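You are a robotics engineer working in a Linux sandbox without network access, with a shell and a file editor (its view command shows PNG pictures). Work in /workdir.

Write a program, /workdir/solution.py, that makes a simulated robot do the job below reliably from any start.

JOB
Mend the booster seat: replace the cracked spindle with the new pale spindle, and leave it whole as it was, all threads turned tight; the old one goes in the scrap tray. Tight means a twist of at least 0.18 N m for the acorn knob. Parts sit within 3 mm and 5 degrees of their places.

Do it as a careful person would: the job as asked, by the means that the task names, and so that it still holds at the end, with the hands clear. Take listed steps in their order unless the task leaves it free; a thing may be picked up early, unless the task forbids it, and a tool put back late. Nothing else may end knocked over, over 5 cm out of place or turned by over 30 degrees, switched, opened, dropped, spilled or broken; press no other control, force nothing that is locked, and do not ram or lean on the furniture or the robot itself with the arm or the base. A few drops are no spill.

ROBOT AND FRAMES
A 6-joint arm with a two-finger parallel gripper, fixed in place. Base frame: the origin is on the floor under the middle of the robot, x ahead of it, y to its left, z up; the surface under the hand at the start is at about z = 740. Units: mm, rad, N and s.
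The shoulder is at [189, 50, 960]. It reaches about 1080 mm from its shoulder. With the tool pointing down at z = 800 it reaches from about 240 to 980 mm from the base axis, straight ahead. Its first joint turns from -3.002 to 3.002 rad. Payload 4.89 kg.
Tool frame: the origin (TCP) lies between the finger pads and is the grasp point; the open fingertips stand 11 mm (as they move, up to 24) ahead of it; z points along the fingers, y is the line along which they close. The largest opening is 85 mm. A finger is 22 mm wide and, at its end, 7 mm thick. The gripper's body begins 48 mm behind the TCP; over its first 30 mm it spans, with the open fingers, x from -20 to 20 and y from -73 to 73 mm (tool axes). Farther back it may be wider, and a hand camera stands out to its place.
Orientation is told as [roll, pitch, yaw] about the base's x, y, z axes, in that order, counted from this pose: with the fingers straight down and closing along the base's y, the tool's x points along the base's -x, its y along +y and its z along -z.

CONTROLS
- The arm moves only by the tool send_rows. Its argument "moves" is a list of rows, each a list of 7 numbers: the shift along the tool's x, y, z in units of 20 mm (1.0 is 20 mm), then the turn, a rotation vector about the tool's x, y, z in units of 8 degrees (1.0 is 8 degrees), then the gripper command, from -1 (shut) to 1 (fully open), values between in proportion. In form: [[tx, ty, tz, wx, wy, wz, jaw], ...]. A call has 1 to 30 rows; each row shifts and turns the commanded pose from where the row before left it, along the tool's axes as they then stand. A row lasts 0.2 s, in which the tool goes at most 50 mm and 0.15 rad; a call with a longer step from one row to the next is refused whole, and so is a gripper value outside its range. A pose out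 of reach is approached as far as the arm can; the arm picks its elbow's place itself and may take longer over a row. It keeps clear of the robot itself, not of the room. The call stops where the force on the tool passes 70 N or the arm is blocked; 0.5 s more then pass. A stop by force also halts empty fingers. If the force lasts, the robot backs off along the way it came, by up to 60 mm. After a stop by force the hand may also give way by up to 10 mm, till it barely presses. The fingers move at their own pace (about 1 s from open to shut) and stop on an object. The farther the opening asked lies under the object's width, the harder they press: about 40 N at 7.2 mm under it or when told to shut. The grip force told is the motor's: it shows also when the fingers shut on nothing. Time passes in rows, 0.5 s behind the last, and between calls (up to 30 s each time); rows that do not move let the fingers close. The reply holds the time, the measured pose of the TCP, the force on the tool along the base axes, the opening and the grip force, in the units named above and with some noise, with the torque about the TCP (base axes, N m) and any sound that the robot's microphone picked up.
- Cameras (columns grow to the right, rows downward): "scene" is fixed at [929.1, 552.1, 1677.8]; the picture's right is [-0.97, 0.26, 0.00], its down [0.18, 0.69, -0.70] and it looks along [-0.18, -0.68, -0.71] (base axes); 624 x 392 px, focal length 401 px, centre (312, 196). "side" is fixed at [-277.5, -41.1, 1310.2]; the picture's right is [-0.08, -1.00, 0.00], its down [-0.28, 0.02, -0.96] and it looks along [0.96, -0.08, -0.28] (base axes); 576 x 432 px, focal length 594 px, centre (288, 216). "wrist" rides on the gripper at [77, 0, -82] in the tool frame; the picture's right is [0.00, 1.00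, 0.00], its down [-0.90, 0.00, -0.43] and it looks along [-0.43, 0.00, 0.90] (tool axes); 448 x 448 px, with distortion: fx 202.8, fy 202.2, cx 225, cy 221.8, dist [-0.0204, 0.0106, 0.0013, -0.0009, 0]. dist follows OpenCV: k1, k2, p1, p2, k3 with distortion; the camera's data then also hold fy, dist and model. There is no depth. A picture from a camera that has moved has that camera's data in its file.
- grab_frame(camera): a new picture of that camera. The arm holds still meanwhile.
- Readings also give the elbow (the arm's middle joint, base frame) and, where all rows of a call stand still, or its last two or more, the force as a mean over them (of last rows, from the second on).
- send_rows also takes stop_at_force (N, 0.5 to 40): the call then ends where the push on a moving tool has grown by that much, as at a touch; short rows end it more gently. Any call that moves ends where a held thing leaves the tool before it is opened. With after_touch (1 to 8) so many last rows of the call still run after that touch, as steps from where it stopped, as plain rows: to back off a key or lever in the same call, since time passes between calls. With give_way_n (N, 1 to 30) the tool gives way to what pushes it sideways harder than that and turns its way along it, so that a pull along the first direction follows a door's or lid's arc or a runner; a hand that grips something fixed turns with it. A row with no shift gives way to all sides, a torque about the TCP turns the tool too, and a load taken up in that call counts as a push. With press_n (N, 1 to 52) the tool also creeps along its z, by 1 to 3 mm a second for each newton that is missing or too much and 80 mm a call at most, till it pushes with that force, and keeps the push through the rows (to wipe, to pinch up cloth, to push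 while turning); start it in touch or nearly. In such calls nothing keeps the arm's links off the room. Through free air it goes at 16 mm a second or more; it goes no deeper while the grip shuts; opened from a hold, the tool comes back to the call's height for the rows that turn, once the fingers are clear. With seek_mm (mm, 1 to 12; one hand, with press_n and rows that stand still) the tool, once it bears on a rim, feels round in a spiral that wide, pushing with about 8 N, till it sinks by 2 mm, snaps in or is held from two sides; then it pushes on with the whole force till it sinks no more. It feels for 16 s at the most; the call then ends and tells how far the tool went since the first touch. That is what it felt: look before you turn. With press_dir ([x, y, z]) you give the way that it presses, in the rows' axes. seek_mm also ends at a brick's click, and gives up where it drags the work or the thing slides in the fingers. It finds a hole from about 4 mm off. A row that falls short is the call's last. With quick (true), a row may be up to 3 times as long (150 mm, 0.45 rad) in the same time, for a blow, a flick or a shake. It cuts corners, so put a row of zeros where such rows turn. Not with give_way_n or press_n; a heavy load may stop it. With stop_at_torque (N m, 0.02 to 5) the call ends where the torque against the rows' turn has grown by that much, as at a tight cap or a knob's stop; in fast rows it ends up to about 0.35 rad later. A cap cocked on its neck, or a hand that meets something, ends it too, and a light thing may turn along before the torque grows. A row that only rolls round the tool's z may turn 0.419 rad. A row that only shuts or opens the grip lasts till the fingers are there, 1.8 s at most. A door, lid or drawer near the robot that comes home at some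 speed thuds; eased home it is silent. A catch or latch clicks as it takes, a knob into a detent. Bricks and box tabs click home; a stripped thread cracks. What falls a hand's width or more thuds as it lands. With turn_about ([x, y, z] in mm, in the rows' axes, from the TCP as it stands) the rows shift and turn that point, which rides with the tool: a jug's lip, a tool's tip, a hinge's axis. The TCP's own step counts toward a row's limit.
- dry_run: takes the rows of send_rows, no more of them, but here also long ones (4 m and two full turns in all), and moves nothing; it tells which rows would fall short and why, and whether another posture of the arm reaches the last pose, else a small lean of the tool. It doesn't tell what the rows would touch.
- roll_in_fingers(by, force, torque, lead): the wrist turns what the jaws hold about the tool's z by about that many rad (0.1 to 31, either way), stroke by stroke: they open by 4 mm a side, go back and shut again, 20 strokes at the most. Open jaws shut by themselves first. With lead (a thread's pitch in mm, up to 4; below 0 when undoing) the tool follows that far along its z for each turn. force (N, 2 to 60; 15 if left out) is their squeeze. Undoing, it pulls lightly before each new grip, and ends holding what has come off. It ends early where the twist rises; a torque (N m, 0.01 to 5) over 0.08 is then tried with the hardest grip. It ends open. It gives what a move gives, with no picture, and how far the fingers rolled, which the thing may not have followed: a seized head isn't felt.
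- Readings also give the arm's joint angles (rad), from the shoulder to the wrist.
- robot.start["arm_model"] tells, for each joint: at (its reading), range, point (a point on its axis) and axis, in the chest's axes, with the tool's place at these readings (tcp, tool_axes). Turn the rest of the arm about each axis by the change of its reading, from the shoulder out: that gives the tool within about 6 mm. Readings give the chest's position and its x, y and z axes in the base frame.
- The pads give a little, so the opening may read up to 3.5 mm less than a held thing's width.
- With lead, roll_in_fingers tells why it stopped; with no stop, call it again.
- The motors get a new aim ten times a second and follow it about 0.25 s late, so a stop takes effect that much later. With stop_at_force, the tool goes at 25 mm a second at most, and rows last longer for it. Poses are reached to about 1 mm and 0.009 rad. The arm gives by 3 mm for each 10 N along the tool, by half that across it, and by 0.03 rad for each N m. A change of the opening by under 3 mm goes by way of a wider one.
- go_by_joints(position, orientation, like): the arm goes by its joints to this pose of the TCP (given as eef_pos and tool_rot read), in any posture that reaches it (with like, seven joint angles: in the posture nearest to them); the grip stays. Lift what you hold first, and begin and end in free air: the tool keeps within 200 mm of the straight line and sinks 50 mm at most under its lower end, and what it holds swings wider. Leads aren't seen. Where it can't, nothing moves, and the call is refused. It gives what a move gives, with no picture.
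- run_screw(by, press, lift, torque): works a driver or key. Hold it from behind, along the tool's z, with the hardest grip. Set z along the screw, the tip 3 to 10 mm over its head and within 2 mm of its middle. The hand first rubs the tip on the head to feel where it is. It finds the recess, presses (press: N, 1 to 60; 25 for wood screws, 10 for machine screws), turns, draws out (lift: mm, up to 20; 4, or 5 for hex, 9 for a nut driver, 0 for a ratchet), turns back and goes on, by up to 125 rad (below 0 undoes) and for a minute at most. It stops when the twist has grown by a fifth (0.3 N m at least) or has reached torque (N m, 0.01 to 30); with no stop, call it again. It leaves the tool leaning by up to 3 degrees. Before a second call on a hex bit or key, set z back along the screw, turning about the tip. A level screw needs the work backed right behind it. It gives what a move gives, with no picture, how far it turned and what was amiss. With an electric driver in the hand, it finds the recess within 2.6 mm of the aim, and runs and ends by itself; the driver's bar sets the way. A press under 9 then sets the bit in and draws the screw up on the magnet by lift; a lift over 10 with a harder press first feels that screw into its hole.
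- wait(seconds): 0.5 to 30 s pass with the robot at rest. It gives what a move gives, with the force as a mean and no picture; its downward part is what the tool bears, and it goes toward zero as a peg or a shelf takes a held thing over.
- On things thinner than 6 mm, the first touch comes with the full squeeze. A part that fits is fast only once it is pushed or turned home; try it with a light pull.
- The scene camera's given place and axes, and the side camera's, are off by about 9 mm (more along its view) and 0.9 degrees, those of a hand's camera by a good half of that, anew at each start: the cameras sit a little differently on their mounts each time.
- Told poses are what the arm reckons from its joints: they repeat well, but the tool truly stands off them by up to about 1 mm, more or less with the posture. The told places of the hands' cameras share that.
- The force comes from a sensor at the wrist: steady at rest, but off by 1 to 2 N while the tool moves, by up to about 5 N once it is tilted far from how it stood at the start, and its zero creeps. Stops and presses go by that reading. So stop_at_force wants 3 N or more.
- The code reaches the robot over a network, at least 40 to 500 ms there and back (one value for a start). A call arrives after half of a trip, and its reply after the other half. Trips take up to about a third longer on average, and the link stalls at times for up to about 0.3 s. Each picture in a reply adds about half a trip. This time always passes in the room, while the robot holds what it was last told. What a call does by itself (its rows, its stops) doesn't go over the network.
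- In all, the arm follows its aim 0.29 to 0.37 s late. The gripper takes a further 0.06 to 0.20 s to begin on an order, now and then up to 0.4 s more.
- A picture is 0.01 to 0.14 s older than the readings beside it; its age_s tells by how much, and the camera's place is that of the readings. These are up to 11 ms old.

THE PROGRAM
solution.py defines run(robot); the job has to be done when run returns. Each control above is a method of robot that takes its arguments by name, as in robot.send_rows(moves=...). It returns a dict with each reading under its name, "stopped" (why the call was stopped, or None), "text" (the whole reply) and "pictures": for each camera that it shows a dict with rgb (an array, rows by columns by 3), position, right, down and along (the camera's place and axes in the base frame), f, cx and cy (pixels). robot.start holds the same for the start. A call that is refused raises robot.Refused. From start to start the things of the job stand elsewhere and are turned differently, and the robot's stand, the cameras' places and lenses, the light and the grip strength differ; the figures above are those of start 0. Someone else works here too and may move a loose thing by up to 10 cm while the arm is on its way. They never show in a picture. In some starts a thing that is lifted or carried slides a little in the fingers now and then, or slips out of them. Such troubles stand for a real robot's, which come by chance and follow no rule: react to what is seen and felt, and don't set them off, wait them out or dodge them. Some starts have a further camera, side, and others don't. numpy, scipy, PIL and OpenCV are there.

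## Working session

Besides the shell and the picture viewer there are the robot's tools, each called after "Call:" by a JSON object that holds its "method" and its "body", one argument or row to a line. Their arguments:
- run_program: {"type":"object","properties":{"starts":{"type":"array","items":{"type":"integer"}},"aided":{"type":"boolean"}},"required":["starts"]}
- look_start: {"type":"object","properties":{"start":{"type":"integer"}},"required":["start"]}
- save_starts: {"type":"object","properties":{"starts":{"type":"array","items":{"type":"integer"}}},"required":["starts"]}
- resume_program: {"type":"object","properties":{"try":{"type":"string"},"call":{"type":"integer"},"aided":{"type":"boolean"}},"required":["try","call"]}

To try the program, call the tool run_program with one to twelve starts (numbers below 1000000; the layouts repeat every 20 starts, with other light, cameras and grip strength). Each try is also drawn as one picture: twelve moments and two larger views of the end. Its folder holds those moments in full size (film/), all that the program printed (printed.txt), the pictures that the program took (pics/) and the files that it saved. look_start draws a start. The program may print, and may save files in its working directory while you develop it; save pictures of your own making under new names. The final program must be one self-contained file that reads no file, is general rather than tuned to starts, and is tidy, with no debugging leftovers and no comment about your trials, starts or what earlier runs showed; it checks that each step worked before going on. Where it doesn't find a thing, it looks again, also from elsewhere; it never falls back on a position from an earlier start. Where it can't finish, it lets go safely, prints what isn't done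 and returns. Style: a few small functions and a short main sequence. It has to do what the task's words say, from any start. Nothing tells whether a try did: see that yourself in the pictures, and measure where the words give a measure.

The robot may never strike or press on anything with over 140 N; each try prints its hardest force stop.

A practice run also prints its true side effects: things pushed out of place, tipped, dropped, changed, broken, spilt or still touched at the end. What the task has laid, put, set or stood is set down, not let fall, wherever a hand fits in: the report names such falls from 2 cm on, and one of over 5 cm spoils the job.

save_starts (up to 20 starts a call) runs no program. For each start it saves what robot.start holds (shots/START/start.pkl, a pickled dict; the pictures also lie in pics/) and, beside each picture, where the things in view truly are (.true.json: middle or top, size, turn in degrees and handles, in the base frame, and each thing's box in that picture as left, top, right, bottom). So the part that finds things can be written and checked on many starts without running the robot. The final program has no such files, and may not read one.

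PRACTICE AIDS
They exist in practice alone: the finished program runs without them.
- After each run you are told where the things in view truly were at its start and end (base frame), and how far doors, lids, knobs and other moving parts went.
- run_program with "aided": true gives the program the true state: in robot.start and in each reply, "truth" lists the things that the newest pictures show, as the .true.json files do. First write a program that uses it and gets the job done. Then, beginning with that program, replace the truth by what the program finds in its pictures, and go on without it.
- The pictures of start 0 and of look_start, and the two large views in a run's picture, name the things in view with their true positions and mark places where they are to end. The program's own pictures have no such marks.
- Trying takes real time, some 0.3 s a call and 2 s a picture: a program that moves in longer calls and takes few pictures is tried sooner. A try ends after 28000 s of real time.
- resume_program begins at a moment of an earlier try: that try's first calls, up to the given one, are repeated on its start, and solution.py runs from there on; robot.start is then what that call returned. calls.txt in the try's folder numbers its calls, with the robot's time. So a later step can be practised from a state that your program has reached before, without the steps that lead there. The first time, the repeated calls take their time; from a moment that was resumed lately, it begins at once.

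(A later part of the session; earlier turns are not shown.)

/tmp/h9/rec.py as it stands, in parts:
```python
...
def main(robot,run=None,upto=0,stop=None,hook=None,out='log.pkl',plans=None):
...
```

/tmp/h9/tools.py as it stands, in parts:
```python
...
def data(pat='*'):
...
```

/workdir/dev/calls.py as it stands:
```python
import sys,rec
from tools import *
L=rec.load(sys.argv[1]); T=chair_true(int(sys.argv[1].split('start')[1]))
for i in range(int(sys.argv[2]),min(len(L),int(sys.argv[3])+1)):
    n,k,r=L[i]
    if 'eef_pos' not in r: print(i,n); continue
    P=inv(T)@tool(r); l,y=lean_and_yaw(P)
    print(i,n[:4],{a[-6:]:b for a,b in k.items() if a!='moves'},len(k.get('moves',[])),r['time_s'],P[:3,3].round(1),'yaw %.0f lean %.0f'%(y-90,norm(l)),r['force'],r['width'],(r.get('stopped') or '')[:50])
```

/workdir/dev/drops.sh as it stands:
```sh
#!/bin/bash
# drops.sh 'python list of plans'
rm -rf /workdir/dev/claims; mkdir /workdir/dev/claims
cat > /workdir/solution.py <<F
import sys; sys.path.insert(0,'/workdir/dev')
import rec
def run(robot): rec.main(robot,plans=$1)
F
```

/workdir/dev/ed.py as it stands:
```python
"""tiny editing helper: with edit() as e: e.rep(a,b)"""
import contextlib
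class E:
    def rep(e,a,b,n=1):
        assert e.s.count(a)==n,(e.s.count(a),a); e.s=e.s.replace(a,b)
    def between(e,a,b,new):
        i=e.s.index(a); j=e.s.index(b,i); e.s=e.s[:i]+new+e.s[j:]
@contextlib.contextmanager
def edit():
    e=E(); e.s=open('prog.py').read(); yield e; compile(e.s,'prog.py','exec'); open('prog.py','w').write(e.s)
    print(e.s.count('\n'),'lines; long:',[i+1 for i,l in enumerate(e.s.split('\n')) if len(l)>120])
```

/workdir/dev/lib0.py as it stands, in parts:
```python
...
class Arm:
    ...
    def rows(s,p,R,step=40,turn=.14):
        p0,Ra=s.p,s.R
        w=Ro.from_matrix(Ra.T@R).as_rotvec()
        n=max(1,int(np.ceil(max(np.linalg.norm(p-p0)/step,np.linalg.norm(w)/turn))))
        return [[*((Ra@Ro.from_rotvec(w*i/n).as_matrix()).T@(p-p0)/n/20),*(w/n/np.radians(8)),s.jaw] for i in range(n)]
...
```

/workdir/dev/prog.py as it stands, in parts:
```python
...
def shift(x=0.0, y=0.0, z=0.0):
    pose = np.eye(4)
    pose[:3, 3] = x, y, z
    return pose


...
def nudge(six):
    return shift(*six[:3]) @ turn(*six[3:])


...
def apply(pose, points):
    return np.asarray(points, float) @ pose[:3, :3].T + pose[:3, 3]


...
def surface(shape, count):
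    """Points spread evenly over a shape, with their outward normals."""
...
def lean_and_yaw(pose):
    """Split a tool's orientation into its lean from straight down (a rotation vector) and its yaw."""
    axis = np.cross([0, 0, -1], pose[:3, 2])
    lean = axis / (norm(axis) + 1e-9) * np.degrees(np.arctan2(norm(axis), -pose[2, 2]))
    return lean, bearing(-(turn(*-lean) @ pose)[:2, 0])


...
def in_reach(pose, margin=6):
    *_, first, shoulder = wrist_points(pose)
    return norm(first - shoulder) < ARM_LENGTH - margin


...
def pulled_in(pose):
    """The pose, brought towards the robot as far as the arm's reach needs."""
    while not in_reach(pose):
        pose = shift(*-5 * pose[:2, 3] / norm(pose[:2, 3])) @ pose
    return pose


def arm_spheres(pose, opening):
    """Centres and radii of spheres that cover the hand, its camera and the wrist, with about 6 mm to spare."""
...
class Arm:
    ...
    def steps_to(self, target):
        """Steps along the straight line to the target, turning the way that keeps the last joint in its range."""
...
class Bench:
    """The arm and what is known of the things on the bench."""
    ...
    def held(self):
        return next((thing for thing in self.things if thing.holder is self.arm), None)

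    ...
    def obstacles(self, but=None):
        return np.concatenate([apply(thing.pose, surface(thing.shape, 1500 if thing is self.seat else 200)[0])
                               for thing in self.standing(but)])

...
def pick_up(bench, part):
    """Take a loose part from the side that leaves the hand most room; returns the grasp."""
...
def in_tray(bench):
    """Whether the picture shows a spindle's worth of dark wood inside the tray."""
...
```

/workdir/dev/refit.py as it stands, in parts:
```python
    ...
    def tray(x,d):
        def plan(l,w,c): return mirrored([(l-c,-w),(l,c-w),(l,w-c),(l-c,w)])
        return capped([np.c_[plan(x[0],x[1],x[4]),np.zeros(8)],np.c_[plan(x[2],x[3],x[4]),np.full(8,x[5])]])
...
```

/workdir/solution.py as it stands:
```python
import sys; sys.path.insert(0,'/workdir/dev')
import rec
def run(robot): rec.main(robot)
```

Call:
{"method": "run_program", "body": {
  "starts": [87,82,78,80,92,90]
}}

```text
start 87: the program ran to its end; ended at 809 s after 367 calls; force stops 0; side effects: none; picture: runs/034_start87/film.png
truly, at the start (base frame, mm): dark spindle middle [729.0, -286.0, 875.0], turned -135.0 degrees; pale spindle middle [660.0, -505.0, 825.0], turned -155.0 degrees; dark spindle middle [670.0, -346.0, 875.0], turned -135.0 degrees; dark spindle middle [640.0, -375.0, 875.0], turned -135.0 degrees; comb rail middle [684.0, -331.0, 964.0], turned -135.0 degrees; acorn knob middle [759.0, -257.0, 986.0], turned -135.0 degrees; acorn knob middle [610.0, -405.0, 986.0], turned -135.0 degrees; cracked spindle middle [699.0, -316.0, 875.0], turned -135.0 degrees; scrap top [891.0, -99.0, 744.0], turned -133.0 degrees
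truly, at the end (base frame, mm): dark spindle middle [730.0, -289.0, 875.0], turned -136.0 degrees; pale spindle middle [700.0, -318.0, 875.0], turned 158.0 degrees; dark spindle middle [670.0, -348.0, 875.0], turned -135.0 degrees; dark spindle middle [640.0, -377.0, 875.0], turned -136.0 degrees; comb rail middle [685.0, -333.0, 964.0], turned -136.0 degrees; acorn knob middle [760.0, -259.0, 986.0], turned -20.0 degrees; acorn knob middle [610.0, -406.0, 986.0], turned 147.0 degrees; cracked spindle middle [890.0, -100.0, 752.0], turned -41.0 degrees; scrap top [889.0, -97.0, 744.0], turned -132.0 degrees; booster seat middle [630.0, -277.0, 860.0], turned -136.0 degrees
The seat is mended and the cracked spindle lies in the tray.
calls 367 real 1174

start 82: the program ran to its end; ended at 805 s after 364 calls; force stops 0; side effects: none; picture: runs/034_start82/film.png
truly, at the start (base frame, mm): dark spindle middle [800.0, -216.0, 875.0], turned -135.0 degrees; pale spindle middle [591.0, -393.0, 825.0], turned -123.0 degrees; dark spindle middle [740.0, -275.0, 875.0], turned -135.0 degrees; dark spindle middle [711.0, -305.0, 875.0], turned -135.0 degrees; comb rail middle [755.0, -260.0, 964.0], turned -135.0 degrees; acorn knob middle [829.0, -186.0, 986.0], turned -135.0 degrees; acorn knob middle [681.0, -334.0, 986.0], turned -135.0 degrees; cracked spindle middle [770.0, -245.0, 875.0], turned -135.0 degrees; scrap top [962.0, -28.0, 744.0], turned -133.0 degrees; booster seat middle [699.0, -204.0, 860.0], turned -135.0 degrees
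truly, at the end (base frame, mm): dark spindle middle [800.0, -214.0, 875.0], turned -135.0 degrees; pale spindle middle [770.0, -243.0, 875.0], turned -124.0 degrees; dark spindle middle [741.0, -273.0, 875.0], turned -135.0 degrees; dark spindle middle [711.0, -303.0, 875.0], turned -135.0 degrees; comb rail middle [755.0, -258.0, 964.0], turned -135.0 degrees; acorn knob middle [829.0, -184.0, 986.0], turned 65.0 degrees; acorn knob middle [681.0, -333.0, 986.0], turned -45.0 degrees; cracked spindle middle [982.0, -42.0, 752.0], turned 153.0 degrees; scrap top [960.0, -26.0, 744.0], turned -132.0 degrees; booster seat middle [699.0, -203.0, 860.0], turned -135.0 degrees
The seat is mended and the cracked spindle lies in the tray.
calls 364 real 1203

start 78: the program ran to its end; ended at 852 s after 360 calls; force stops 0; side effects: none; picture: runs/034_start78/film.png
truly, at the start (base frame, mm): dark spindle middle [800.0, -145.0, 875.0], turned -135.0 degrees; pale spindle middle [458.0, -270.0, 825.0], turned -139.0 degrees; dark spindle middle [740.0, -204.0, 875.0], turned -135.0 degrees; dark spindle middle [711.0, -234.0, 875.0], turned -135.0 degrees; comb rail middle [755.0, -190.0, 964.0], turned -135.0 degrees; acorn knob middle [829.0, -115.0, 986.0], turned -135.0 degrees; acorn knob middle [681.0, -264.0, 986.0], turned -135.0 degrees; cracked spindle middle [770.0, -175.0, 875.0], turned -135.0 degrees; scrap top [962.0, 42.0, 744.0], turned -133.0 degrees
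truly, at the end (base frame, mm): dark spindle middle [801.0, -145.0, 875.0], turned -135.0 degrees; pale spindle middle [772.0, -175.0, 875.0], turned -140.0 degrees; dark spindle middle [742.0, -205.0, 875.0], turned -135.0 degrees; dark spindle middle [712.0, -235.0, 875.0], turned -135.0 degrees; comb rail middle [757.0, -190.0, 964.0], turned -135.0 degrees; acorn knob middle [830.0, -115.0, 986.0], turned -148.0 degrees; acorn knob middle [683.0, -264.0, 986.0], turned 28.0 degrees; cracked spindle middle [978.0, 21.0, 752.0], turned -54.0 degrees; scrap top [960.0, 44.0, 744.0], turned -134.0 degrees; booster seat middle [700.0, -134.0, 860.0], turned -135.0 degrees
The seat is mended and the cracked spindle lies in the tray.
calls 360 real 1246

start 80: the program ran to its end; ended at 815 s after 366 calls; force stops 0; side effects: none; picture: runs/034_start80/film.png
truly, at the start (base frame, mm): dark spindle middle [729.0, -145.0, 875.0], turned -135.0 degrees; pale spindle middle [541.0, -445.0, 825.0], turned -127.0 degrees; dark spindle middle [670.0, -204.0, 875.0], turned -135.0 degrees; dark spindle middle [640.0, -234.0, 875.0], turned -135.0 degrees; comb rail middle [685.0, -189.0, 964.0], turned -135.0 degrees; acorn knob middle [759.0, -115.0, 986.0], turned -135.0 degrees; acorn knob middle [610.0, -264.0, 986.0], turned -135.0 degrees; cracked spindle middle [699.0, -175.0, 875.0], turned -135.0 degrees; scrap top [891.0, 43.0, 744.0], turned -133.0 degrees
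truly, at the end (base frame, mm): dark spindle middle [728.0, -146.0, 875.0], turned -135.0 degrees; pale spindle middle [698.0, -175.0, 875.0], turned -126.0 degrees; dark spindle middle [669.0, -205.0, 875.0], turned -135.0 degrees; dark spindle middle [639.0, -235.0, 875.0], turned -135.0 degrees; comb rail middle [684.0, -190.0, 964.0], turned -135.0 degrees; acorn knob middle [758.0, -116.0, 986.0], turned 152.0 degrees; acorn knob middle [610.0, -265.0, 986.0], turned 152.0 degrees; cracked spindle middle [896.0, 42.0, 752.0], turned -41.0 degrees; scrap top [891.0, 43.0, 744.0], turned -133.0 degrees; booster seat middle [628.0, -135.0, 860.0], turned -135.0 degrees
The seat is mended and the cracked spindle lies in the tray.
calls 366 real 1203

start 92: the program ran to its end; ended at 859 s after 367 calls; force stops 0; side effects: none; picture: runs/034_start92/film.png
truly, at the start (base frame, mm): dark spindle middle [870.0, -215.0, 875.0], turned -135.0 degrees; pale spindle middle [629.0, -387.0, 825.0], turned -105.0 degrees; dark spindle middle [811.0, -275.0, 875.0], turned -135.0 degrees; dark spindle middle [781.0, -305.0, 875.0], turned -135.0 degrees; comb rail middle [826.0, -260.0, 964.0], turned -135.0 degrees; acorn knob middle [900.0, -186.0, 986.0], turned -135.0 degrees; acorn knob middle [752.0, -334.0, 986.0], turned -135.0 degrees; cracked spindle middle [841.0, -245.0, 875.0], turned -135.0 degrees; scrap top [1032.0, -28.0, 744.0], turned -133.0 degrees
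truly, at the end (base frame, mm): dark spindle middle [872.0, -217.0, 875.0], turned -135.0 degrees; pale spindle middle [842.0, -246.0, 875.0], turned -105.0 degrees; dark spindle middle [812.0, -276.0, 875.0], turned -135.0 degrees; dark spindle middle [782.0, -305.0, 875.0], turned -135.0 degrees; comb rail middle [827.0, -261.0, 964.0], turned -135.0 degrees; acorn knob middle [901.0, -187.0, 986.0], turned 94.0 degrees; acorn knob middle [752.0, -335.0, 986.0], turned 58.0 degrees; cracked spindle middle [1050.0, -49.0, 752.0], turned -55.0 degrees; scrap top [1030.0, -26.0, 744.0], turned -134.0 degrees; booster seat middle [771.0, -205.0, 860.0], turned -135.0 degrees
The seat is mended and the cracked spindle lies in the tray.
calls 367 real 1203

start 90: the program ran to its end; ended at 892 s after 362 calls; force stops 0; side effects: none; picture: runs/034_start90/film.png
truly, at the start (base frame, mm): dark spindle middle [835.0, -251.0, 875.0], turned -135.0 degrees; pale spindle middle [623.0, -442.0, 825.0], turned -164.0 degrees; dark spindle middle [776.0, -310.0, 875.0], turned -135.0 degrees; dark spindle middle [746.0, -340.0, 875.0], turned -135.0 degrees; comb rail middle [791.0, -295.0, 964.0], turned -135.0 degrees; acorn knob middle [865.0, -221.0, 986.0], turned -135.0 degrees; acorn knob middle [716.0, -370.0, 986.0], turned -135.0 degrees; cracked spindle middle [805.0, -281.0, 875.0], turned -135.0 degrees; scrap top [997.0, -63.0, 744.0], turned -133.0 degrees
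truly, at the end (base frame, mm): dark spindle middle [836.0, -252.0, 875.0], turned -135.0 degrees; pale spindle middle [806.0, -282.0, 875.0], turned -165.0 degrees; dark spindle middle [777.0, -311.0, 875.0], turned -135.0 degrees; dark spindle middle [747.0, -341.0, 875.0], turned -135.0 degrees; comb rail middle [791.0, -297.0, 964.0], turned -135.0 degrees; acorn knob middle [866.0, -222.0, 986.0], turned -92.0 degrees; acorn knob middle [717.0, -371.0, 986.0], turned 153.0 degrees; cracked spindle middle [1009.0, -78.0, 752.0], turned 133.0 degrees; scrap top [997.0, -63.0, 744.0], turned -133.0 degrees; booster seat middle [736.0, -240.0, 860.0], turned -135.0 degrees
The seat is mended and the cracked spindle lies in the tray.
calls 362 real 1288
```

```bash
cd /workdir/dev; cp prog.py prog_v13.py; grep -H -E "carry|turns|in tray|track tray" ../runs/034_*/notes.txt | sed 's#../runs/034_##; s#/notes.txt##' | awk -F: '{a[$1]=a[$1]" | "$2} END{for(k in a) print k,a[k]}' | sed 's/ [0-9]*s / /g; s/ spindle//g' | cut -c1-330; n=$(grep -m1 "carry cracked" ../runs/034_start87/notes.txt | cut -d' ' -f1); python3 calls.py 034_start87 $((n-5)) $((n+8)) | cut -c1-150;  n=$(grep -m1 "carry new" ../runs/034_start87/notes.txt | cut -d' ' -f1); python3 calls.py 034_start87 $((n-3)) $((n+4)) | cut -c1-150
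```

```text
start80  | 172 carry cracked 0.00  | 176 track tray 0.94  | 179 track tray 0.91  | 185 track tray 0.59  | 185 in tray  1672.00  | 203 carry new 1.00  | 295 turns left knob 5.97  | 354 turns right knob 5.95 
start90  | 170 carry cracked 1.00  | 173 track tray 0.64  | 176 track tray 0.62  | 183 track tray 0.81  | 183 in tray  3656.00  | 202 carry new 1.00  | 293 turns left knob 6.74  | 350 turns right knob 5.95 
start82  | 173 carry cracked 0.00  | 177 track tray 0.95  | 180 track tray 0.58  | 186 track tray 0.63  | 186 in tray  1688.00  | 205 carry new 1.00  | 297 turns left knob 6.29  | 352 turns right knob 6.58 
start92  | 172 carry cracked 1.00  | 175 track tray 0.94  | 178 track tray 0.86  | 185 track tray 0.74  | 185 in tray  2088.00  | 204 carry new 1.00  | 298 turns left knob 6.23  | 355 turns right knob 6.30 
start87  | 170 carry cracked 1.00  | 173 track tray 0.72  | 176 track tray 0.80  | 182 track tray 0.82  | 182 in tray  1976.00  | 202 carry new 1.00  | 297 turns left knob 6.44  | 355 turns right knob 5.94 
start78  | 170 carry cracked 1.00  | 173 track tray 0.95  | 176 track tray 0.72  | 183 track tray 0.83  | 183 in tray  1928.00  | 199 carry new 1.00  | 290 turns left knob 6.94  | 348 turns right knob 6.37 
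165 send {} 2 346.8 [-20.8 -35.5 195.6] yaw -0 lean 60 [0.5, 1.1, -0.5] 32.5 
166 send {'_force': 5} 1 348.7 [-21.1  -9.6 181.7] yaw -0 lean 60 [-0.4, 1.0, -1.7] 32.5 
167 grab_frame
168 send {} 1 350.7 [-21.1  -9.6 181.6] yaw -0 lean 60 [0.1, 1.1, -1.2] 13.3 
169 send {'_force': 8} 1 352.8 [-21.   -9.4 213. ] yaw -0 lean 60 [0.2, 1.1, -0.9] 13.3 
170 send {} 3 354.2 [-20.8 -79.1 223.1] yaw -0 lean 60 [-0.4, 0.7, -0.6] 13.3 
171 send {} 19 358.9 [-351.8  -20.1  222.4] yaw 90 lean 25 [0.0, 0.1, 0.0] 13.3 
172 send {'_force': 12} 5 364.8 [-351.5  -19.5   98.4] yaw 90 lean 25 [0.4, -0.6, -0.1] 13.3 
173 grab_frame
174 send {} 2 366.4 [-351.   -18.6   62.9] yaw 89 lean 25 [0.4, -0.4, 0.3] 13.3 
175 send {'_force': 3} 2 368.7 [-351.2  -18.4   32.7] yaw 89 lean 25 [0.1, -0.6, 1.2] 13.3 stopped in row 2: the force on the tool changed by
176 grab_frame
177 send {} 1 370.4 [-351.   -18.2   34.1] yaw 89 lean 25 [0.4, -0.6, 2.6] 25.2 
178 send {} 3 371.8 [-370.8  -34.2   87.1] yaw 89 lean 25 [0.0, -0.1, 0.0] 25.2 
199 send {} 1 410.6 [140.7 104.1 144.4] yaw 46 lean 0 [-0.8, 0.3, -0.1] 12.5 
200 send {'_force': 12} 1 412.2 [140.5 104.3 166.5] yaw 46 lean 0 [-0.2, 0.7, -1.2] 12.5 
201 send {} 3 413.6 [140.6 104.4 240.4] yaw 46 lean 0 [-0.3, 0.2, -1.2] 12.5 
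202 send {} 6 415.6 [200.5 -65.1 239.4] yaw 46 lean 0 [-0.1, -0.1, -1.0] 12.5 
203 send {} 7 417.8 [-20.8 -59.3 239.6] yaw 0 lean 0 [0.0, 0.0, -0.7] 12.5 
204 send {} 3 419.2 [-20.1  -0.4 228.5] yaw -0 lean 0 [-0.1, 0.0, -0.9] 12.5 
205 grab_frame
206 send {} 2 420.8 [-20.8   1.3 226.5] yaw -0 lean 0 [-0.2, 0.5, -0.9] 12.5 
```

```bash
cd /workdir/dev; export OMP_NUM_THREADS=1; cat > t29.py <<'E'
import rec,prog,io,contextlib,sys
from tools import *
old=prog.Bench.is_clear; out=[]
def spy(s,target):
    tree,pose=cKDTree(s.obstacles()),s.arm.pose; load=apply(s.held.offset,surface(s.held.shape,60)[0]); T=inv(s.seat.pose); rows=[]
    for step in s.arm.steps_to(target):
        pose=pose@nudge(step); c,r=arm_spheres(pose,s.arm.opening); d,i=tree.query(c); k=(d-r).argmin(); dl,il=tree.query(apply(pose,load))
        rows.append((min((d-r).min(),dl.min()),(T@pose)[:3,3].round(),'sphere',k,round((d-r).min()),apply(T,tree.data[i[k]]).round(),'load',round(dl.min()),apply(T,tree.data[il[dl.argmin()]]).round()))
    out.append((min(rows,key=itemgetter(0)),in_reach(target),(T@target)[:3,3].round(),lean_and_yaw(T@target)[1]-90))
    return old(s,target)
prog.Bench.is_clear=spy
with contextlib.redirect_stdout(io.StringIO()): rec.main(None,sys.argv[1],int(sys.argv[2]),None,None,None)
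for o in out: print(o)
E
python3 t29.py 034_start80 172 & python3 t29.py 034_start82 173; wait
```

```text
((np.float64(28.25771031268786), array([-42., -75., 222.]), 'sphere', np.int64(0), 55, array([-60.,  -3., 200.]), 'load', 28, array([-27., -69.,  74.])), np.False_, array([-351.,  -21.,  222.]), np.float64(86.60059334743647))
((np.float64(27.922574885989555), array([-57., -78., 222.]), 'sphere', np.int64(0), 55, array([-65.,  -4., 203.]), 'load', 28, array([-58., -67.,  74.])), np.True_, array([-200.,  -74.,  222.]), np.float64(-0.23647849549318778))
((np.float64(61.516711520981914), array([-218.,  -69.,  222.]), 'sphere', np.int64(4), 107, array([-111.,   -9.,  197.]), 'load', 62, array([-141.,  -56.,   74.])), np.False_, array([-351.,  -21.,  222.]), np.float64(86.60059334743647))
((np.float64(61.516711520981914), array([-218.,  -69.,  222.]), 'sphere', np.int64(4), 107, array([-111.,   -9.,  197.]), 'load', 62, array([-141.,  -56.,   74.])), np.False_, array([-351.,  -21.,  222.]), np.float64(86.60059334743647))
((np.float64(28.689547772452432), array([-39., -76., 222.]), 'sphere', np.int64(0), 56, array([-60.,  -3., 200.]), 'load', 29, array([-27., -69.,  74.])), np.False_, array([-354.,  -20.,  222.]), np.float64(88.99622073604209))
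((np.float64(28.65111633707284), array([-128.,  -76.,  222.]), 'sphere', np.int64(4), 51, array([-111.,   -9.,  197.]), 'load', 29, array([-126.,  -68.,   74.])), np.True_, array([-200.,  -74.,  222.]), np.float64(0.3672193666708523))
((np.float64(61.63221885249539), array([-217.,  -68.,  222.]), 'sphere', np.int64(4), 105, array([-111.,   -9.,  197.]), 'load', 62, array([-141.,  -56.,   74.])), np.False_, array([-354.,  -20.,  222.]), np.float64(88.99622073604209))
((np.float64(61.63221885249539), array([-217.,  -68.,  222.]), 'sphere', np.int64(4), 105, array([-111.,   -9.,  197.]), 'load', 62, array([-141.,  -56.,   74.])), np.False_, array([-354.,  -20.,  222.]), np.float64(88.99622073604209))
```

```bash
cd /workdir/dev; export OMP_NUM_THREADS=1; python3 - <<'E'
from ed import edit
with edit() as e:
    e.rep('''        start, above = (shift(z=height - pose[2, 3]) @ pose for pose in (arm.pose, target))''','''        start, above = (pulled_in(shift(z=height - pose[2, 3]) @ pose) for pose in (arm.pose, target))''')
    e.rep('''        if arm.pose[2, 3] < height - 5 and in_reach(start):''','''        if arm.pose[2, 3] < height - 5:''')
E
cat ../runs/0[23][4679]_*/notes.txt | grep "in tray" | awk '{print int($5)}' | sort -n | tr '\n' ' '; cat show.py; python3 show.py 034_start90 2 1 183 176
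```

```text
1418 lines; long: []
0 0 0 0 0 0 0 0 0 0 544 576 584 588 592 1048 1060 1244 1280 1308 1396 1404 1420 1440 1504 1512 1528 1568 1592 1592 1596 1640 1656 1660 1664 1668 1672 1676 1688 1700 1700 1708 1724 1736 1740 1744 1760 1768 1784 1804 1808 1820 1896 1928 1968 1976 2004 2032 2032 2088 2136 2196 3656 # show.py run cols scale call... : replay offline and draw the fits noted at these calls
import sys,rec,tools,prog,io,contextlib
from tools import *
run,cols,sc=sys.argv[1],int(sys.argv[2]),float(sys.argv[3]); calls=[int(a) for a in sys.argv[4:]]; ims=[]
B=[]; init=prog.Bench.__init__
def keep(s,r): init(s,r); B.append(s)
prog.Bench.__init__=keep
def hook(r,tag,thing,share,pose,views):
    if r.n in calls:
        for v in views:
            shape=B[0].assembly(thing) if thing.name=='seat' else thing.shape
            im=draw(v,moved(pose,shape),sc,B[0].others(thing),gam=.8); cv2.putText(im,f'{r.n} {tag} {thing.name} {share:.2f}',(4,16),0,.55,(255,255,0),2); ims.append(im)
L=rec.load(run)
buf=io.StringIO()
with contextlib.redirect_stdout(buf if calls else sys.stdout): rec.main(None,run,len(L)-1,max(calls) if calls else None,hook,None)
if calls:
    print('\n'.join(l for l in buf.getvalue().split('\n') if l.split(' ')[0] in map(str,calls) or 'MISM' in l or 'Error' in l)); sheet(ims,cols)
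176 411s hold 0.76 cracked spindle 0.76  [ 1.26 -0.38  1.46]
176 411s track tray 0.62 
183 428s track tray 0.81 
183 428s in tray  3656.00 
```

View /workdir/v/m.png

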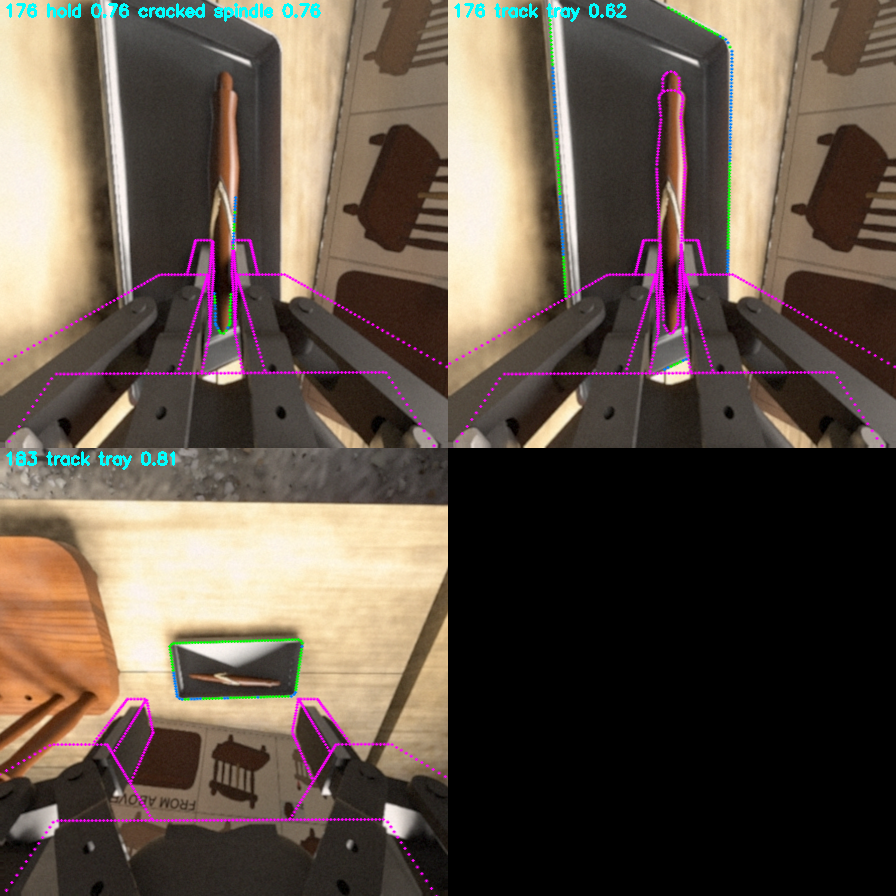

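```bash
cd /workdir/dev; export OMP_NUM_THREADS=1; python3 - <<'E'
from ed import edit
with edit() as e:
    e.rep('''        if in_tray(bench):
            return
        pick_up(bench, spindle)''','''        if (abs(apply(inv(bench.tray.pose), spindle.middle)) < (60, 45, 25)).all() and in_tray(bench):
            return
        pick_up(bench, spindle)''')
E
cp prog.py prog_v14.py
./drops.sh "[{'cracked1':90},{'cracked1':250},{'cracked1':400},{'new1':150},{'new1':300},{'new1':400},{'rail1':200},{'rail1':330},{'rail2':200},{'rail2':420}]"; cat ../solution.py
```

```text
1418 lines; long: []
import sys; sys.path.insert(0,'/workdir/dev')
import rec
def run(robot): rec.main(robot,plans=[{'cracked1':90},{'cracked1':250},{'cracked1':400},{'new1':150},{'new1':300},{'new1':400},{'rail1':200},{'rail1':330},{'rail2':200},{'rail2':420}])
```

Call:
{"method": "run_program", "body": {
  "starts": [0,2,5,7,9,13,15,16,17,19],
  "aided": true
}}

```text
start 0: the program ran to its end; ended at 966 s after 433 calls; force stops 0; side effects: none; picture: runs/035_start0/film.png
truly, at the start (base frame, mm): dark spindle middle [729.0, -145.0, 875.0], turned -135.0 degrees; pale spindle middle [541.0, -445.0, 825.0], turned -127.0 degrees; dark spindle middle [670.0, -204.0, 875.0], turned -135.0 degrees; dark spindle middle [640.0, -234.0, 875.0], turned -135.0 degrees; comb rail middle [684.0, -190.0, 964.0], turned -135.0 degrees; acorn knob middle [759.0, -115.0, 986.0], turned -135.0 degrees; acorn knob middle [610.0, -264.0, 986.0], turned -135.0 degrees; cracked spindle middle [699.0, -175.0, 875.0], turned -135.0 degrees; scrap top [891.0, 42.0, 744.0], turned -133.0 degrees
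truly, at the end (base frame, mm): dark spindle middle [728.0, -145.0, 875.0], turned -135.0 degrees; pale spindle middle [699.0, -174.0, 876.0], turned -127.0 degrees; dark spindle middle [669.0, -204.0, 875.0], turned -135.0 degrees; dark spindle middle [639.0, -234.0, 875.0], turned -135.0 degrees; comb rail middle [684.0, -189.0, 964.0], turned -135.0 degrees; acorn knob middle [758.0, -115.0, 986.0], turned 147.0 degrees; acorn knob middle [610.0, -264.0, 986.0], turned 154.0 degrees; cracked spindle middle [893.0, 42.0, 752.0], turned -41.0 degrees; scrap top [890.0, 44.0, 744.0], turned -132.0 degrees; booster seat middle [628.0, -133.0, 860.0], turned -135.0 degrees
plan {'rail2': 420}
 DROP rail2 call 229 [296. -59. 307.]
put_on_rail: the held thing left the tool
The seat is mended and the cracked spindle lies in the tray.
calls 433 real 1317

start 2: the program ran to its end; ended at 979 s after 405 calls; force stops 0; side effects: none; picture: runs/035_start2/film.png
truly, at the start (base frame, mm): dark spindle middle [800.0, -216.0, 875.0], turned -135.0 degrees; pale spindle middle [591.0, -393.0, 825.0], turned -123.0 degrees; dark spindle middle [740.0, -275.0, 875.0], turned -135.0 degrees; dark spindle middle [711.0, -305.0, 875.0], turned -135.0 degrees; comb rail middle [755.0, -260.0, 964.0], turned -135.0 degrees; acorn knob middle [829.0, -186.0, 986.0], turned -135.0 degrees; acorn knob middle [681.0, -334.0, 986.0], turned -135.0 degrees; cracked spindle middle [770.0, -245.0, 875.0], turned -135.0 degrees; scrap top [962.0, -28.0, 744.0], turned -133.0 degrees
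truly, at the end (base frame, mm): dark spindle middle [800.0, -218.0, 875.0], turned -135.0 degrees; pale spindle middle [770.0, -247.0, 875.0], turned -123.0 degrees; dark spindle middle [740.0, -277.0, 875.0], turned -135.0 degrees; dark spindle middle [710.0, -307.0, 875.0], turned -135.0 degrees; comb rail middle [755.0, -263.0, 964.0], turned -135.0 degrees; acorn knob middle [829.0, -188.0, 986.0], turned 50.0 degrees; acorn knob middle [681.0, -337.0, 986.0], turned 89.0 degrees; cracked spindle middle [985.0, -44.0, 752.0], turned 148.0 degrees; scrap top [960.0, -26.0, 744.0], turned -132.0 degrees; booster seat middle [699.0, -207.0, 860.0], turned -135.0 degrees
plan {'rail1': 330}
 DROP rail1 call 148 [252.  25. 309.]
take_off_rail: the held thing left the tool
The seat is mended and the cracked spindle lies in the tray.
calls 405 real 1300

start 5: the program ran to its end; ended at 871 s after 402 calls; force stops 0; side effects: none; picture: runs/035_start5/film.png
truly, at the start (base frame, mm): dark spindle middle [800.0, -216.0, 875.0], turned -135.0 degrees; pale spindle middle [583.0, -485.0, 825.0], turned -127.0 degrees; dark spindle middle [740.0, -275.0, 875.0], turned -135.0 degrees; dark spindle middle [711.0, -305.0, 875.0], turned -135.0 degrees; comb rail middle [755.0, -260.0, 964.0], turned -135.0 degrees; acorn knob middle [829.0, -186.0, 986.0], turned -135.0 degrees; acorn knob middle [681.0, -334.0, 986.0], turned -135.0 degrees; cracked spindle middle [770.0, -245.0, 875.0], turned -135.0 degrees; scrap top [962.0, -28.0, 744.0], turned -133.0 degrees
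truly, at the end (base frame, mm): dark spindle middle [800.0, -216.0, 875.0], turned -135.0 degrees; pale spindle middle [770.0, -245.0, 875.0], turned -124.0 degrees; dark spindle middle [740.0, -275.0, 875.0], turned -135.0 degrees; dark spindle middle [711.0, -305.0, 875.0], turned -135.0 degrees; comb rail middle [755.0, -260.0, 964.0], turned -135.0 degrees; acorn knob middle [829.0, -186.0, 986.0], turned 44.0 degrees; acorn knob middle [681.0, -334.0, 986.0], turned 151.0 degrees; cracked spindle middle [986.0, -43.0, 752.0], turned 148.0 degrees; scrap top [960.0, -26.0, 744.0], turned -132.0 degrees; booster seat middle [699.0, -204.0, 860.0], turned -135.0 degrees
plan {'rail2': 200}
 DROP rail2 call 228 [460.  -7. 235.]
put_on_rail: the held thing left the tool
The seat is mended and the cracked spindle lies in the tray.
calls 402 real 1226

start 7: the program ran to its end; ended at 889 s after 418 calls; force stops 0; side effects: none; picture: runs/035_start7/film.png
truly, at the start (base frame, mm): dark spindle middle [729.0, -286.0, 875.0], turned -135.0 degrees; pale spindle middle [660.0, -505.0, 825.0], turned -155.0 degrees; dark spindle middle [670.0, -346.0, 875.0], turned -135.0 degrees; dark spindle middle [640.0, -375.0, 875.0], turned -135.0 degrees; comb rail middle [685.0, -331.0, 964.0], turned -135.0 degrees; acorn knob middle [759.0, -257.0, 986.0], turned -135.0 degrees; acorn knob middle [610.0, -405.0, 986.0], turned -135.0 degrees; cracked spindle middle [699.0, -316.0, 875.0], turned -135.0 degrees; scrap top [891.0, -99.0, 744.0], turned -133.0 degrees; booster seat middle [629.0, -275.0, 860.0], turned -135.0 degrees
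truly, at the end (base frame, mm): dark spindle middle [730.0, -287.0, 875.0], turned -135.0 degrees; pale spindle middle [700.0, -316.0, 875.0], turned 160.0 degrees; dark spindle middle [670.0, -346.0, 875.0], turned -135.0 degrees; dark spindle middle [641.0, -375.0, 875.0], turned -135.0 degrees; comb rail middle [685.0, -331.0, 964.0], turned -135.0 degrees; acorn knob middle [760.0, -257.0, 986.0], turned 81.0 degrees; acorn knob middle [611.0, -405.0, 986.0], turned 107.0 degrees; cracked spindle middle [893.0, -98.0, 752.0], turned 127.0 degrees; scrap top [891.0, -99.0, 744.0], turned -133.0 degrees; booster seat middle [629.0, -275.0, 860.0], turned -135.0 degrees
plan {'cracked1': 90}
 DROP cracked1 call 172 [-22. -80. 222.]
scrap_cracked_spindle: the held thing left the tool
screw_on_right_knob: the right knob is not where it was
The seat is mended and the cracked spindle lies in the tray.
calls 418 real 1242

start 9: the program ran to its end; ended at 733 s after 340 calls; force stops 0; side effects: none; picture: runs/035_start9/film.png
truly, at the start (base frame, mm): dark spindle middle [764.0, -180.0, 875.0], turned -135.0 degrees; pale spindle middle [590.0, -486.0, 825.0], turned -168.0 degrees; dark spindle middle [705.0, -240.0, 875.0], turned -135.0 degrees; dark spindle middle [675.0, -269.0, 875.0], turned -135.0 degrees; comb rail middle [720.0, -225.0, 964.0], turned -135.0 degrees; acorn knob middle [794.0, -150.0, 986.0], turned -135.0 degrees; acorn knob middle [646.0, -299.0, 986.0], turned -135.0 degrees; cracked spindle middle [735.0, -210.0, 875.0], turned -135.0 degrees; scrap top [926.0, 7.0, 744.0], turned -133.0 degrees
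truly, at the end (base frame, mm): dark spindle middle [765.0, -180.0, 875.0], turned -135.0 degrees; pale spindle middle [566.0, -419.0, 815.0], turned 174.0 degrees; dark spindle middle [705.0, -239.0, 875.0], turned -135.0 degrees; dark spindle middle [676.0, -269.0, 875.0], turned -135.0 degrees; comb rail middle [400.0, -524.0, 765.0], turned 140.0 degrees; acorn knob middle [540.0, -354.0, 757.0], turned 8.0 degrees; acorn knob middle [460.0, -314.0, 757.0], turned 19.0 degrees; cracked spindle middle [949.0, -9.0, 752.0], turned 149.0 degrees; scrap top [924.0, 9.0, 744.0], turned -132.0 degrees; spindle stand middle [590.0, -486.0, 752.0], turned -168.0 degrees; booster seat middle [665.0, -168.0, 860.0], turned -135.0 degrees
plan {'new1': 150}
 DROP new1 call 202 [247.  31. 240.]
insert_new_spindle: the held thing left the tool
insert_new_spindle: the fallen new spindle was not found
insert_new_spindle: the fallen new spindle was not found
insert_new_spindle: the fallen new spindle was not found
insert_new_spindle: the fallen new spindle was not found
insert_new_spindle: the new spindle is not where it was
Not done: insert new spindle, put on rail, screw on left knob, screw on right knob, check the seat
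calls 340 real 1003

start 13: the program ran to its end; ended at 512 s after 217 calls; force stops 0; side effects: bs cracked was dropped, not set down; picture: runs/035_start13/film.png
truly, at the start (base frame, mm): dark spindle middle [764.0, -251.0, 875.0], turned -135.0 degrees; pale spindle middle [516.0, -427.0, 825.0], turned -153.0 degrees; dark spindle middle [705.0, -310.0, 875.0], turned -135.0 degrees; dark spindle middle [675.0, -340.0, 875.0], turned -135.0 degrees; comb rail middle [720.0, -295.0, 964.0], turned -135.0 degrees; acorn knob middle [794.0, -221.0, 986.0], turned -135.0 degrees; acorn knob middle [646.0, -370.0, 986.0], turned -135.0 degrees; cracked spindle middle [735.0, -281.0, 875.0], turned -135.0 degrees; scrap top [926.0, -63.0, 744.0], turned -133.0 degrees
truly, at the end (base frame, mm): dark spindle middle [765.0, -251.0, 875.0], turned -135.0 degrees; pale spindle middle [516.0, -427.0, 825.0], turned -153.0 degrees; dark spindle middle [705.0, -310.0, 875.0], turned -135.0 degrees; dark spindle middle [676.0, -340.0, 875.0], turned -135.0 degrees; comb rail middle [451.0, -566.0, 765.0], turned 140.0 degrees; acorn knob middle [780.0, -35.0, 757.0], turned 16.0 degrees; acorn knob middle [409.0, -386.0, 757.0], turned 28.0 degrees; cracked spindle middle [1206.0, 112.0, 748.0], turned 2.0 degrees; scrap top [926.0, -63.0, 744.0], turned -133.0 degrees; scrap tray middle [926.0, -63.0, 752.0], turned -133.0 degrees; leaflet middle [1061.0, -189.0, 873.0], turned -140.0 degrees
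plan {'cracked1': 400}
 DROP cracked1 call 173 [-330.  -23.  222.]
scrap_cracked_spindle: the held thing left the tool
scrap_cracked_spindle: there is no room for the hand
 # 205  ['out of reach, approached as far as the arm can: ro']
scrap_cracked_spindle: there is no room for the hand
 # 208  ['out of reach, approached as far as the arm can: ro']
scrap_cracked_spindle: there is no room for the hand
 # 211  ['out of reach, approached as far as the arm can: ro']
scrap_cracked_spindle: there is no room for the hand
 # 214  ['out of reach, approached as far as the arm can: ro']
scrap_cracked_spindle: there is no room for the hand
 # 217  ['out of reach, approached as far as the arm can: ro']
Not done: scrap cracked spindle, insert new spindle, put on rail, screw on left knob, screw on right knob, check the seat
calls 217 real 714

start 15: the program ran to its end; ended at 517 s after 260 calls; force stops 0; side effects: none; picture: runs/035_start15/film.png
truly, at the start (base frame, mm): dark spindle middle [800.0, -286.0, 875.0], turned -135.0 degrees; pale spindle middle [478.0, -399.0, 825.0], turned -152.0 degrees; dark spindle middle [740.0, -346.0, 875.0], turned -135.0 degrees; dark spindle middle [711.0, -375.0, 875.0], turned -135.0 degrees; comb rail middle [755.0, -331.0, 964.0], turned -135.0 degrees; acorn knob middle [829.0, -257.0, 986.0], turned -135.0 degrees; acorn knob middle [681.0, -405.0, 986.0], turned -135.0 degrees; cracked spindle middle [770.0, -316.0, 875.0], turned -135.0 degrees; scrap top [962.0, -99.0, 744.0], turned -133.0 degrees
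truly, at the end (base frame, mm): dark spindle middle [800.0, -286.0, 875.0], turned -135.0 degrees; pale spindle middle [471.0, -394.0, 772.0], turned -143.0 degrees; dark spindle middle [741.0, -345.0, 875.0], turned -135.0 degrees; dark spindle middle [711.0, -375.0, 875.0], turned -135.0 degrees; comb rail middle [487.0, -591.0, 765.0], turned 140.0 degrees; acorn knob middle [805.0, -70.0, 757.0], turned 11.0 degrees; acorn knob middle [595.0, -501.0, 757.0], turned 29.0 degrees; cracked spindle middle [975.0, -111.0, 752.0], turned -57.0 degrees; scrap top [961.0, -98.0, 744.0], turned -133.0 degrees; spindle stand middle [478.0, -399.0, 752.0], turned -152.0 degrees; booster seat middle [700.0, -275.0, 860.0], turned -135.0 degrees
plan {'new1': 400}
 DROP new1 call 203 [-20. -30. 235.]
insert_new_spindle: the held thing left the tool
insert_new_spindle: the arm did not get to its place
insert_new_spindle: the arm did not get to its place
insert_new_spindle: the arm did not get to its place
insert_new_spindle: the arm did not get to its place
insert_new_spindle: the arm did not get to its place
Not done: insert new spindle, put on rail, screw on left knob, screw on right knob, check the seat
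calls 260 real 763

start 16: the program ran to its end; ended at 688 s after 273 calls; force stops 0; side effects: bs comb on the floor; picture: runs/035_start16/film.png
truly, at the start (base frame, mm): dark spindle middle [800.0, -216.0, 875.0], turned -135.0 degrees; pale spindle middle [604.0, -440.0, 825.0], turned -153.0 degrees; dark spindle middle [740.0, -275.0, 875.0], turned -135.0 degrees; dark spindle middle [711.0, -305.0, 875.0], turned -135.0 degrees; comb rail middle [755.0, -260.0, 964.0], turned -135.0 degrees; acorn knob middle [829.0, -186.0, 986.0], turned -135.0 degrees; acorn knob middle [681.0, -334.0, 986.0], turned -135.0 degrees; cracked spindle middle [770.0, -245.0, 875.0], turned -135.0 degrees; scrap top [962.0, -28.0, 744.0], turned -133.0 degrees
truly, at the end (base frame, mm): dark spindle middle [800.0, -214.0, 875.0], turned -135.0 degrees; pale spindle middle [604.0, -440.0, 825.0], turned -153.0 degrees; dark spindle middle [741.0, -274.0, 875.0], turned -135.0 degrees; dark spindle middle [711.0, -304.0, 875.0], turned -135.0 degrees; comb rail middle [-120.0, -250.0, 11.0], turned -37.0 degrees; acorn knob middle [415.0, -430.0, 757.0], turned 6.0 degrees; acorn knob middle [468.0, -346.0, 757.0], turned 41.0 degrees; cracked spindle middle [770.0, -244.0, 875.0], turned -135.0 degrees; scrap top [962.0, -28.0, 744.0], turned -133.0 degrees; booster seat middle [699.0, -204.0, 860.0], turned -135.0 degrees; scrap tray middle [962.0, -28.0, 752.0], turned -133.0 degrees; leaflet middle [1113.0, -280.0, 873.0], turned -149.0 degrees
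plan {'rail1': 200}
 DROP rail1 call 148 [146. -19. 310.]
take_off_rail: the held thing left the tool
take_off_rail: the fallen rail was not found
take_off_rail: the fallen rail was not found
take_off_rail: the fallen rail was not found
take_off_rail: the fallen rail was not found
take_off_rail: the fallen rail was not found
Not done: take off rail, scrap cracked spindle, insert new spindle, put on rail, screw on left knob, screw on right knob, check the seat
calls 273 real 985

start 17: the program ran to its end; ended at 891 s after 426 calls; force stops 0; side effects: none; picture: runs/035_start17/film.png
truly, at the start (base frame, mm): dark spindle middle [623.0, -251.0, 875.0], turned -135.0 degrees; pale spindle middle [430.0, -546.0, 825.0], turned -106.0 degrees; dark spindle middle [564.0, -310.0, 875.0], turned -135.0 degrees; dark spindle middle [534.0, -340.0, 875.0], turned -135.0 degrees; comb rail middle [578.0, -296.0, 964.0], turned -135.0 degrees; acorn knob middle [653.0, -221.0, 986.0], turned -135.0 degrees; acorn knob middle [504.0, -370.0, 986.0], turned -135.0 degrees; cracked spindle middle [593.0, -281.0, 875.0], turned -135.0 degrees; scrap top [785.0, -64.0, 744.0], turned -133.0 degrees; booster seat middle [523.0, -240.0, 860.0], turned -135.0 degrees
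truly, at the end (base frame, mm): dark spindle middle [623.0, -251.0, 875.0], turned -135.0 degrees; pale spindle middle [593.0, -280.0, 875.0], turned 60.0 degrees; dark spindle middle [564.0, -311.0, 875.0], turned -135.0 degrees; dark spindle middle [534.0, -340.0, 875.0], turned -135.0 degrees; comb rail middle [578.0, -295.0, 964.0], turned -135.0 degrees; acorn knob middle [653.0, -221.0, 986.0], turned 73.0 degrees; acorn knob middle [505.0, -370.0, 986.0], turned 154.0 degrees; cracked spindle middle [788.0, -64.0, 752.0], turned -43.0 degrees; scrap top [785.0, -64.0, 744.0], turned -133.0 degrees; booster seat middle [523.0, -240.0, 860.0], turned -135.0 degrees
plan {'new1': 300}
 DROP new1 call 203 [127. -63. 239.]
insert_new_spindle: the held thing left the tool
The seat is mended and the cracked spindle lies in the tray.
calls 426 real 1240

start 19: the program ran to its end; ended at 556 s after 261 calls; force stops 0; side effects: bs cracked was dropped, not set down; picture: runs/035_start19/film.png
truly, at the start (base frame, mm): dark spindle middle [729.0, -286.0, 875.0], turned -135.0 degrees; pale spindle middle [480.0, -453.0, 825.0], turned -104.0 degrees; dark spindle middle [670.0, -346.0, 875.0], turned -135.0 degrees; dark spindle middle [640.0, -375.0, 875.0], turned -135.0 degrees; comb rail middle [685.0, -331.0, 964.0], turned -135.0 degrees; acorn knob middle [759.0, -257.0, 986.0], turned -135.0 degrees; acorn knob middle [610.0, -405.0, 986.0], turned -135.0 degrees; cracked spindle middle [699.0, -316.0, 875.0], turned -135.0 degrees; scrap top [891.0, -99.0, 744.0], turned -133.0 degrees
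truly, at the end (base frame, mm): dark spindle middle [729.0, -286.0, 875.0], turned -135.0 degrees; pale spindle middle [480.0, -453.0, 825.0], turned -104.0 degrees; dark spindle middle [669.0, -345.0, 875.0], turned -135.0 degrees; dark spindle middle [640.0, -375.0, 875.0], turned -135.0 degrees; comb rail middle [475.0, -602.0, 765.0], turned -180.0 degrees; acorn knob middle [364.0, -421.0, 757.0], turned 11.0 degrees; acorn knob middle [733.0, -70.0, 757.0], turned 27.0 degrees; cracked spindle middle [851.0, -230.0, 748.0], turned -105.0 degrees; scrap top [891.0, -99.0, 744.0], turned -133.0 degrees; scrap tray middle [891.0, -99.0, 752.0], turned -133.0 degrees; booster seat middle [628.0, -275.0, 860.0], turned -135.0 degrees; leaflet middle [1052.0, -320.0, 873.0], turned -154.0 degrees; spindle stand middle [480.0, -453.0, 752.0], turned -104.0 degrees
plan {'cracked1': 250}
 DROP cracked1 call 172 [-168.  -52.  223.]
scrap_cracked_spindle: the held thing left the tool
scrap_cracked_spindle: the fingers met something on their way to the cracked spindle
scrap_cracked_spindle: the fingers met something on their way to the cracked spindle
scrap_cracked_spindle: the fingers met something on their way to the cracked spindle
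scrap_cracked_spindle: the fingers met something on their way to the cracked spindle
scrap_cracked_spindle: the fingers met something on their way to the cracked spindle
Not done: scrap cracked spindle, insert new spindle, put on rail, screw on left knob, screw on right knob, check the seat
calls 261 real 745
```

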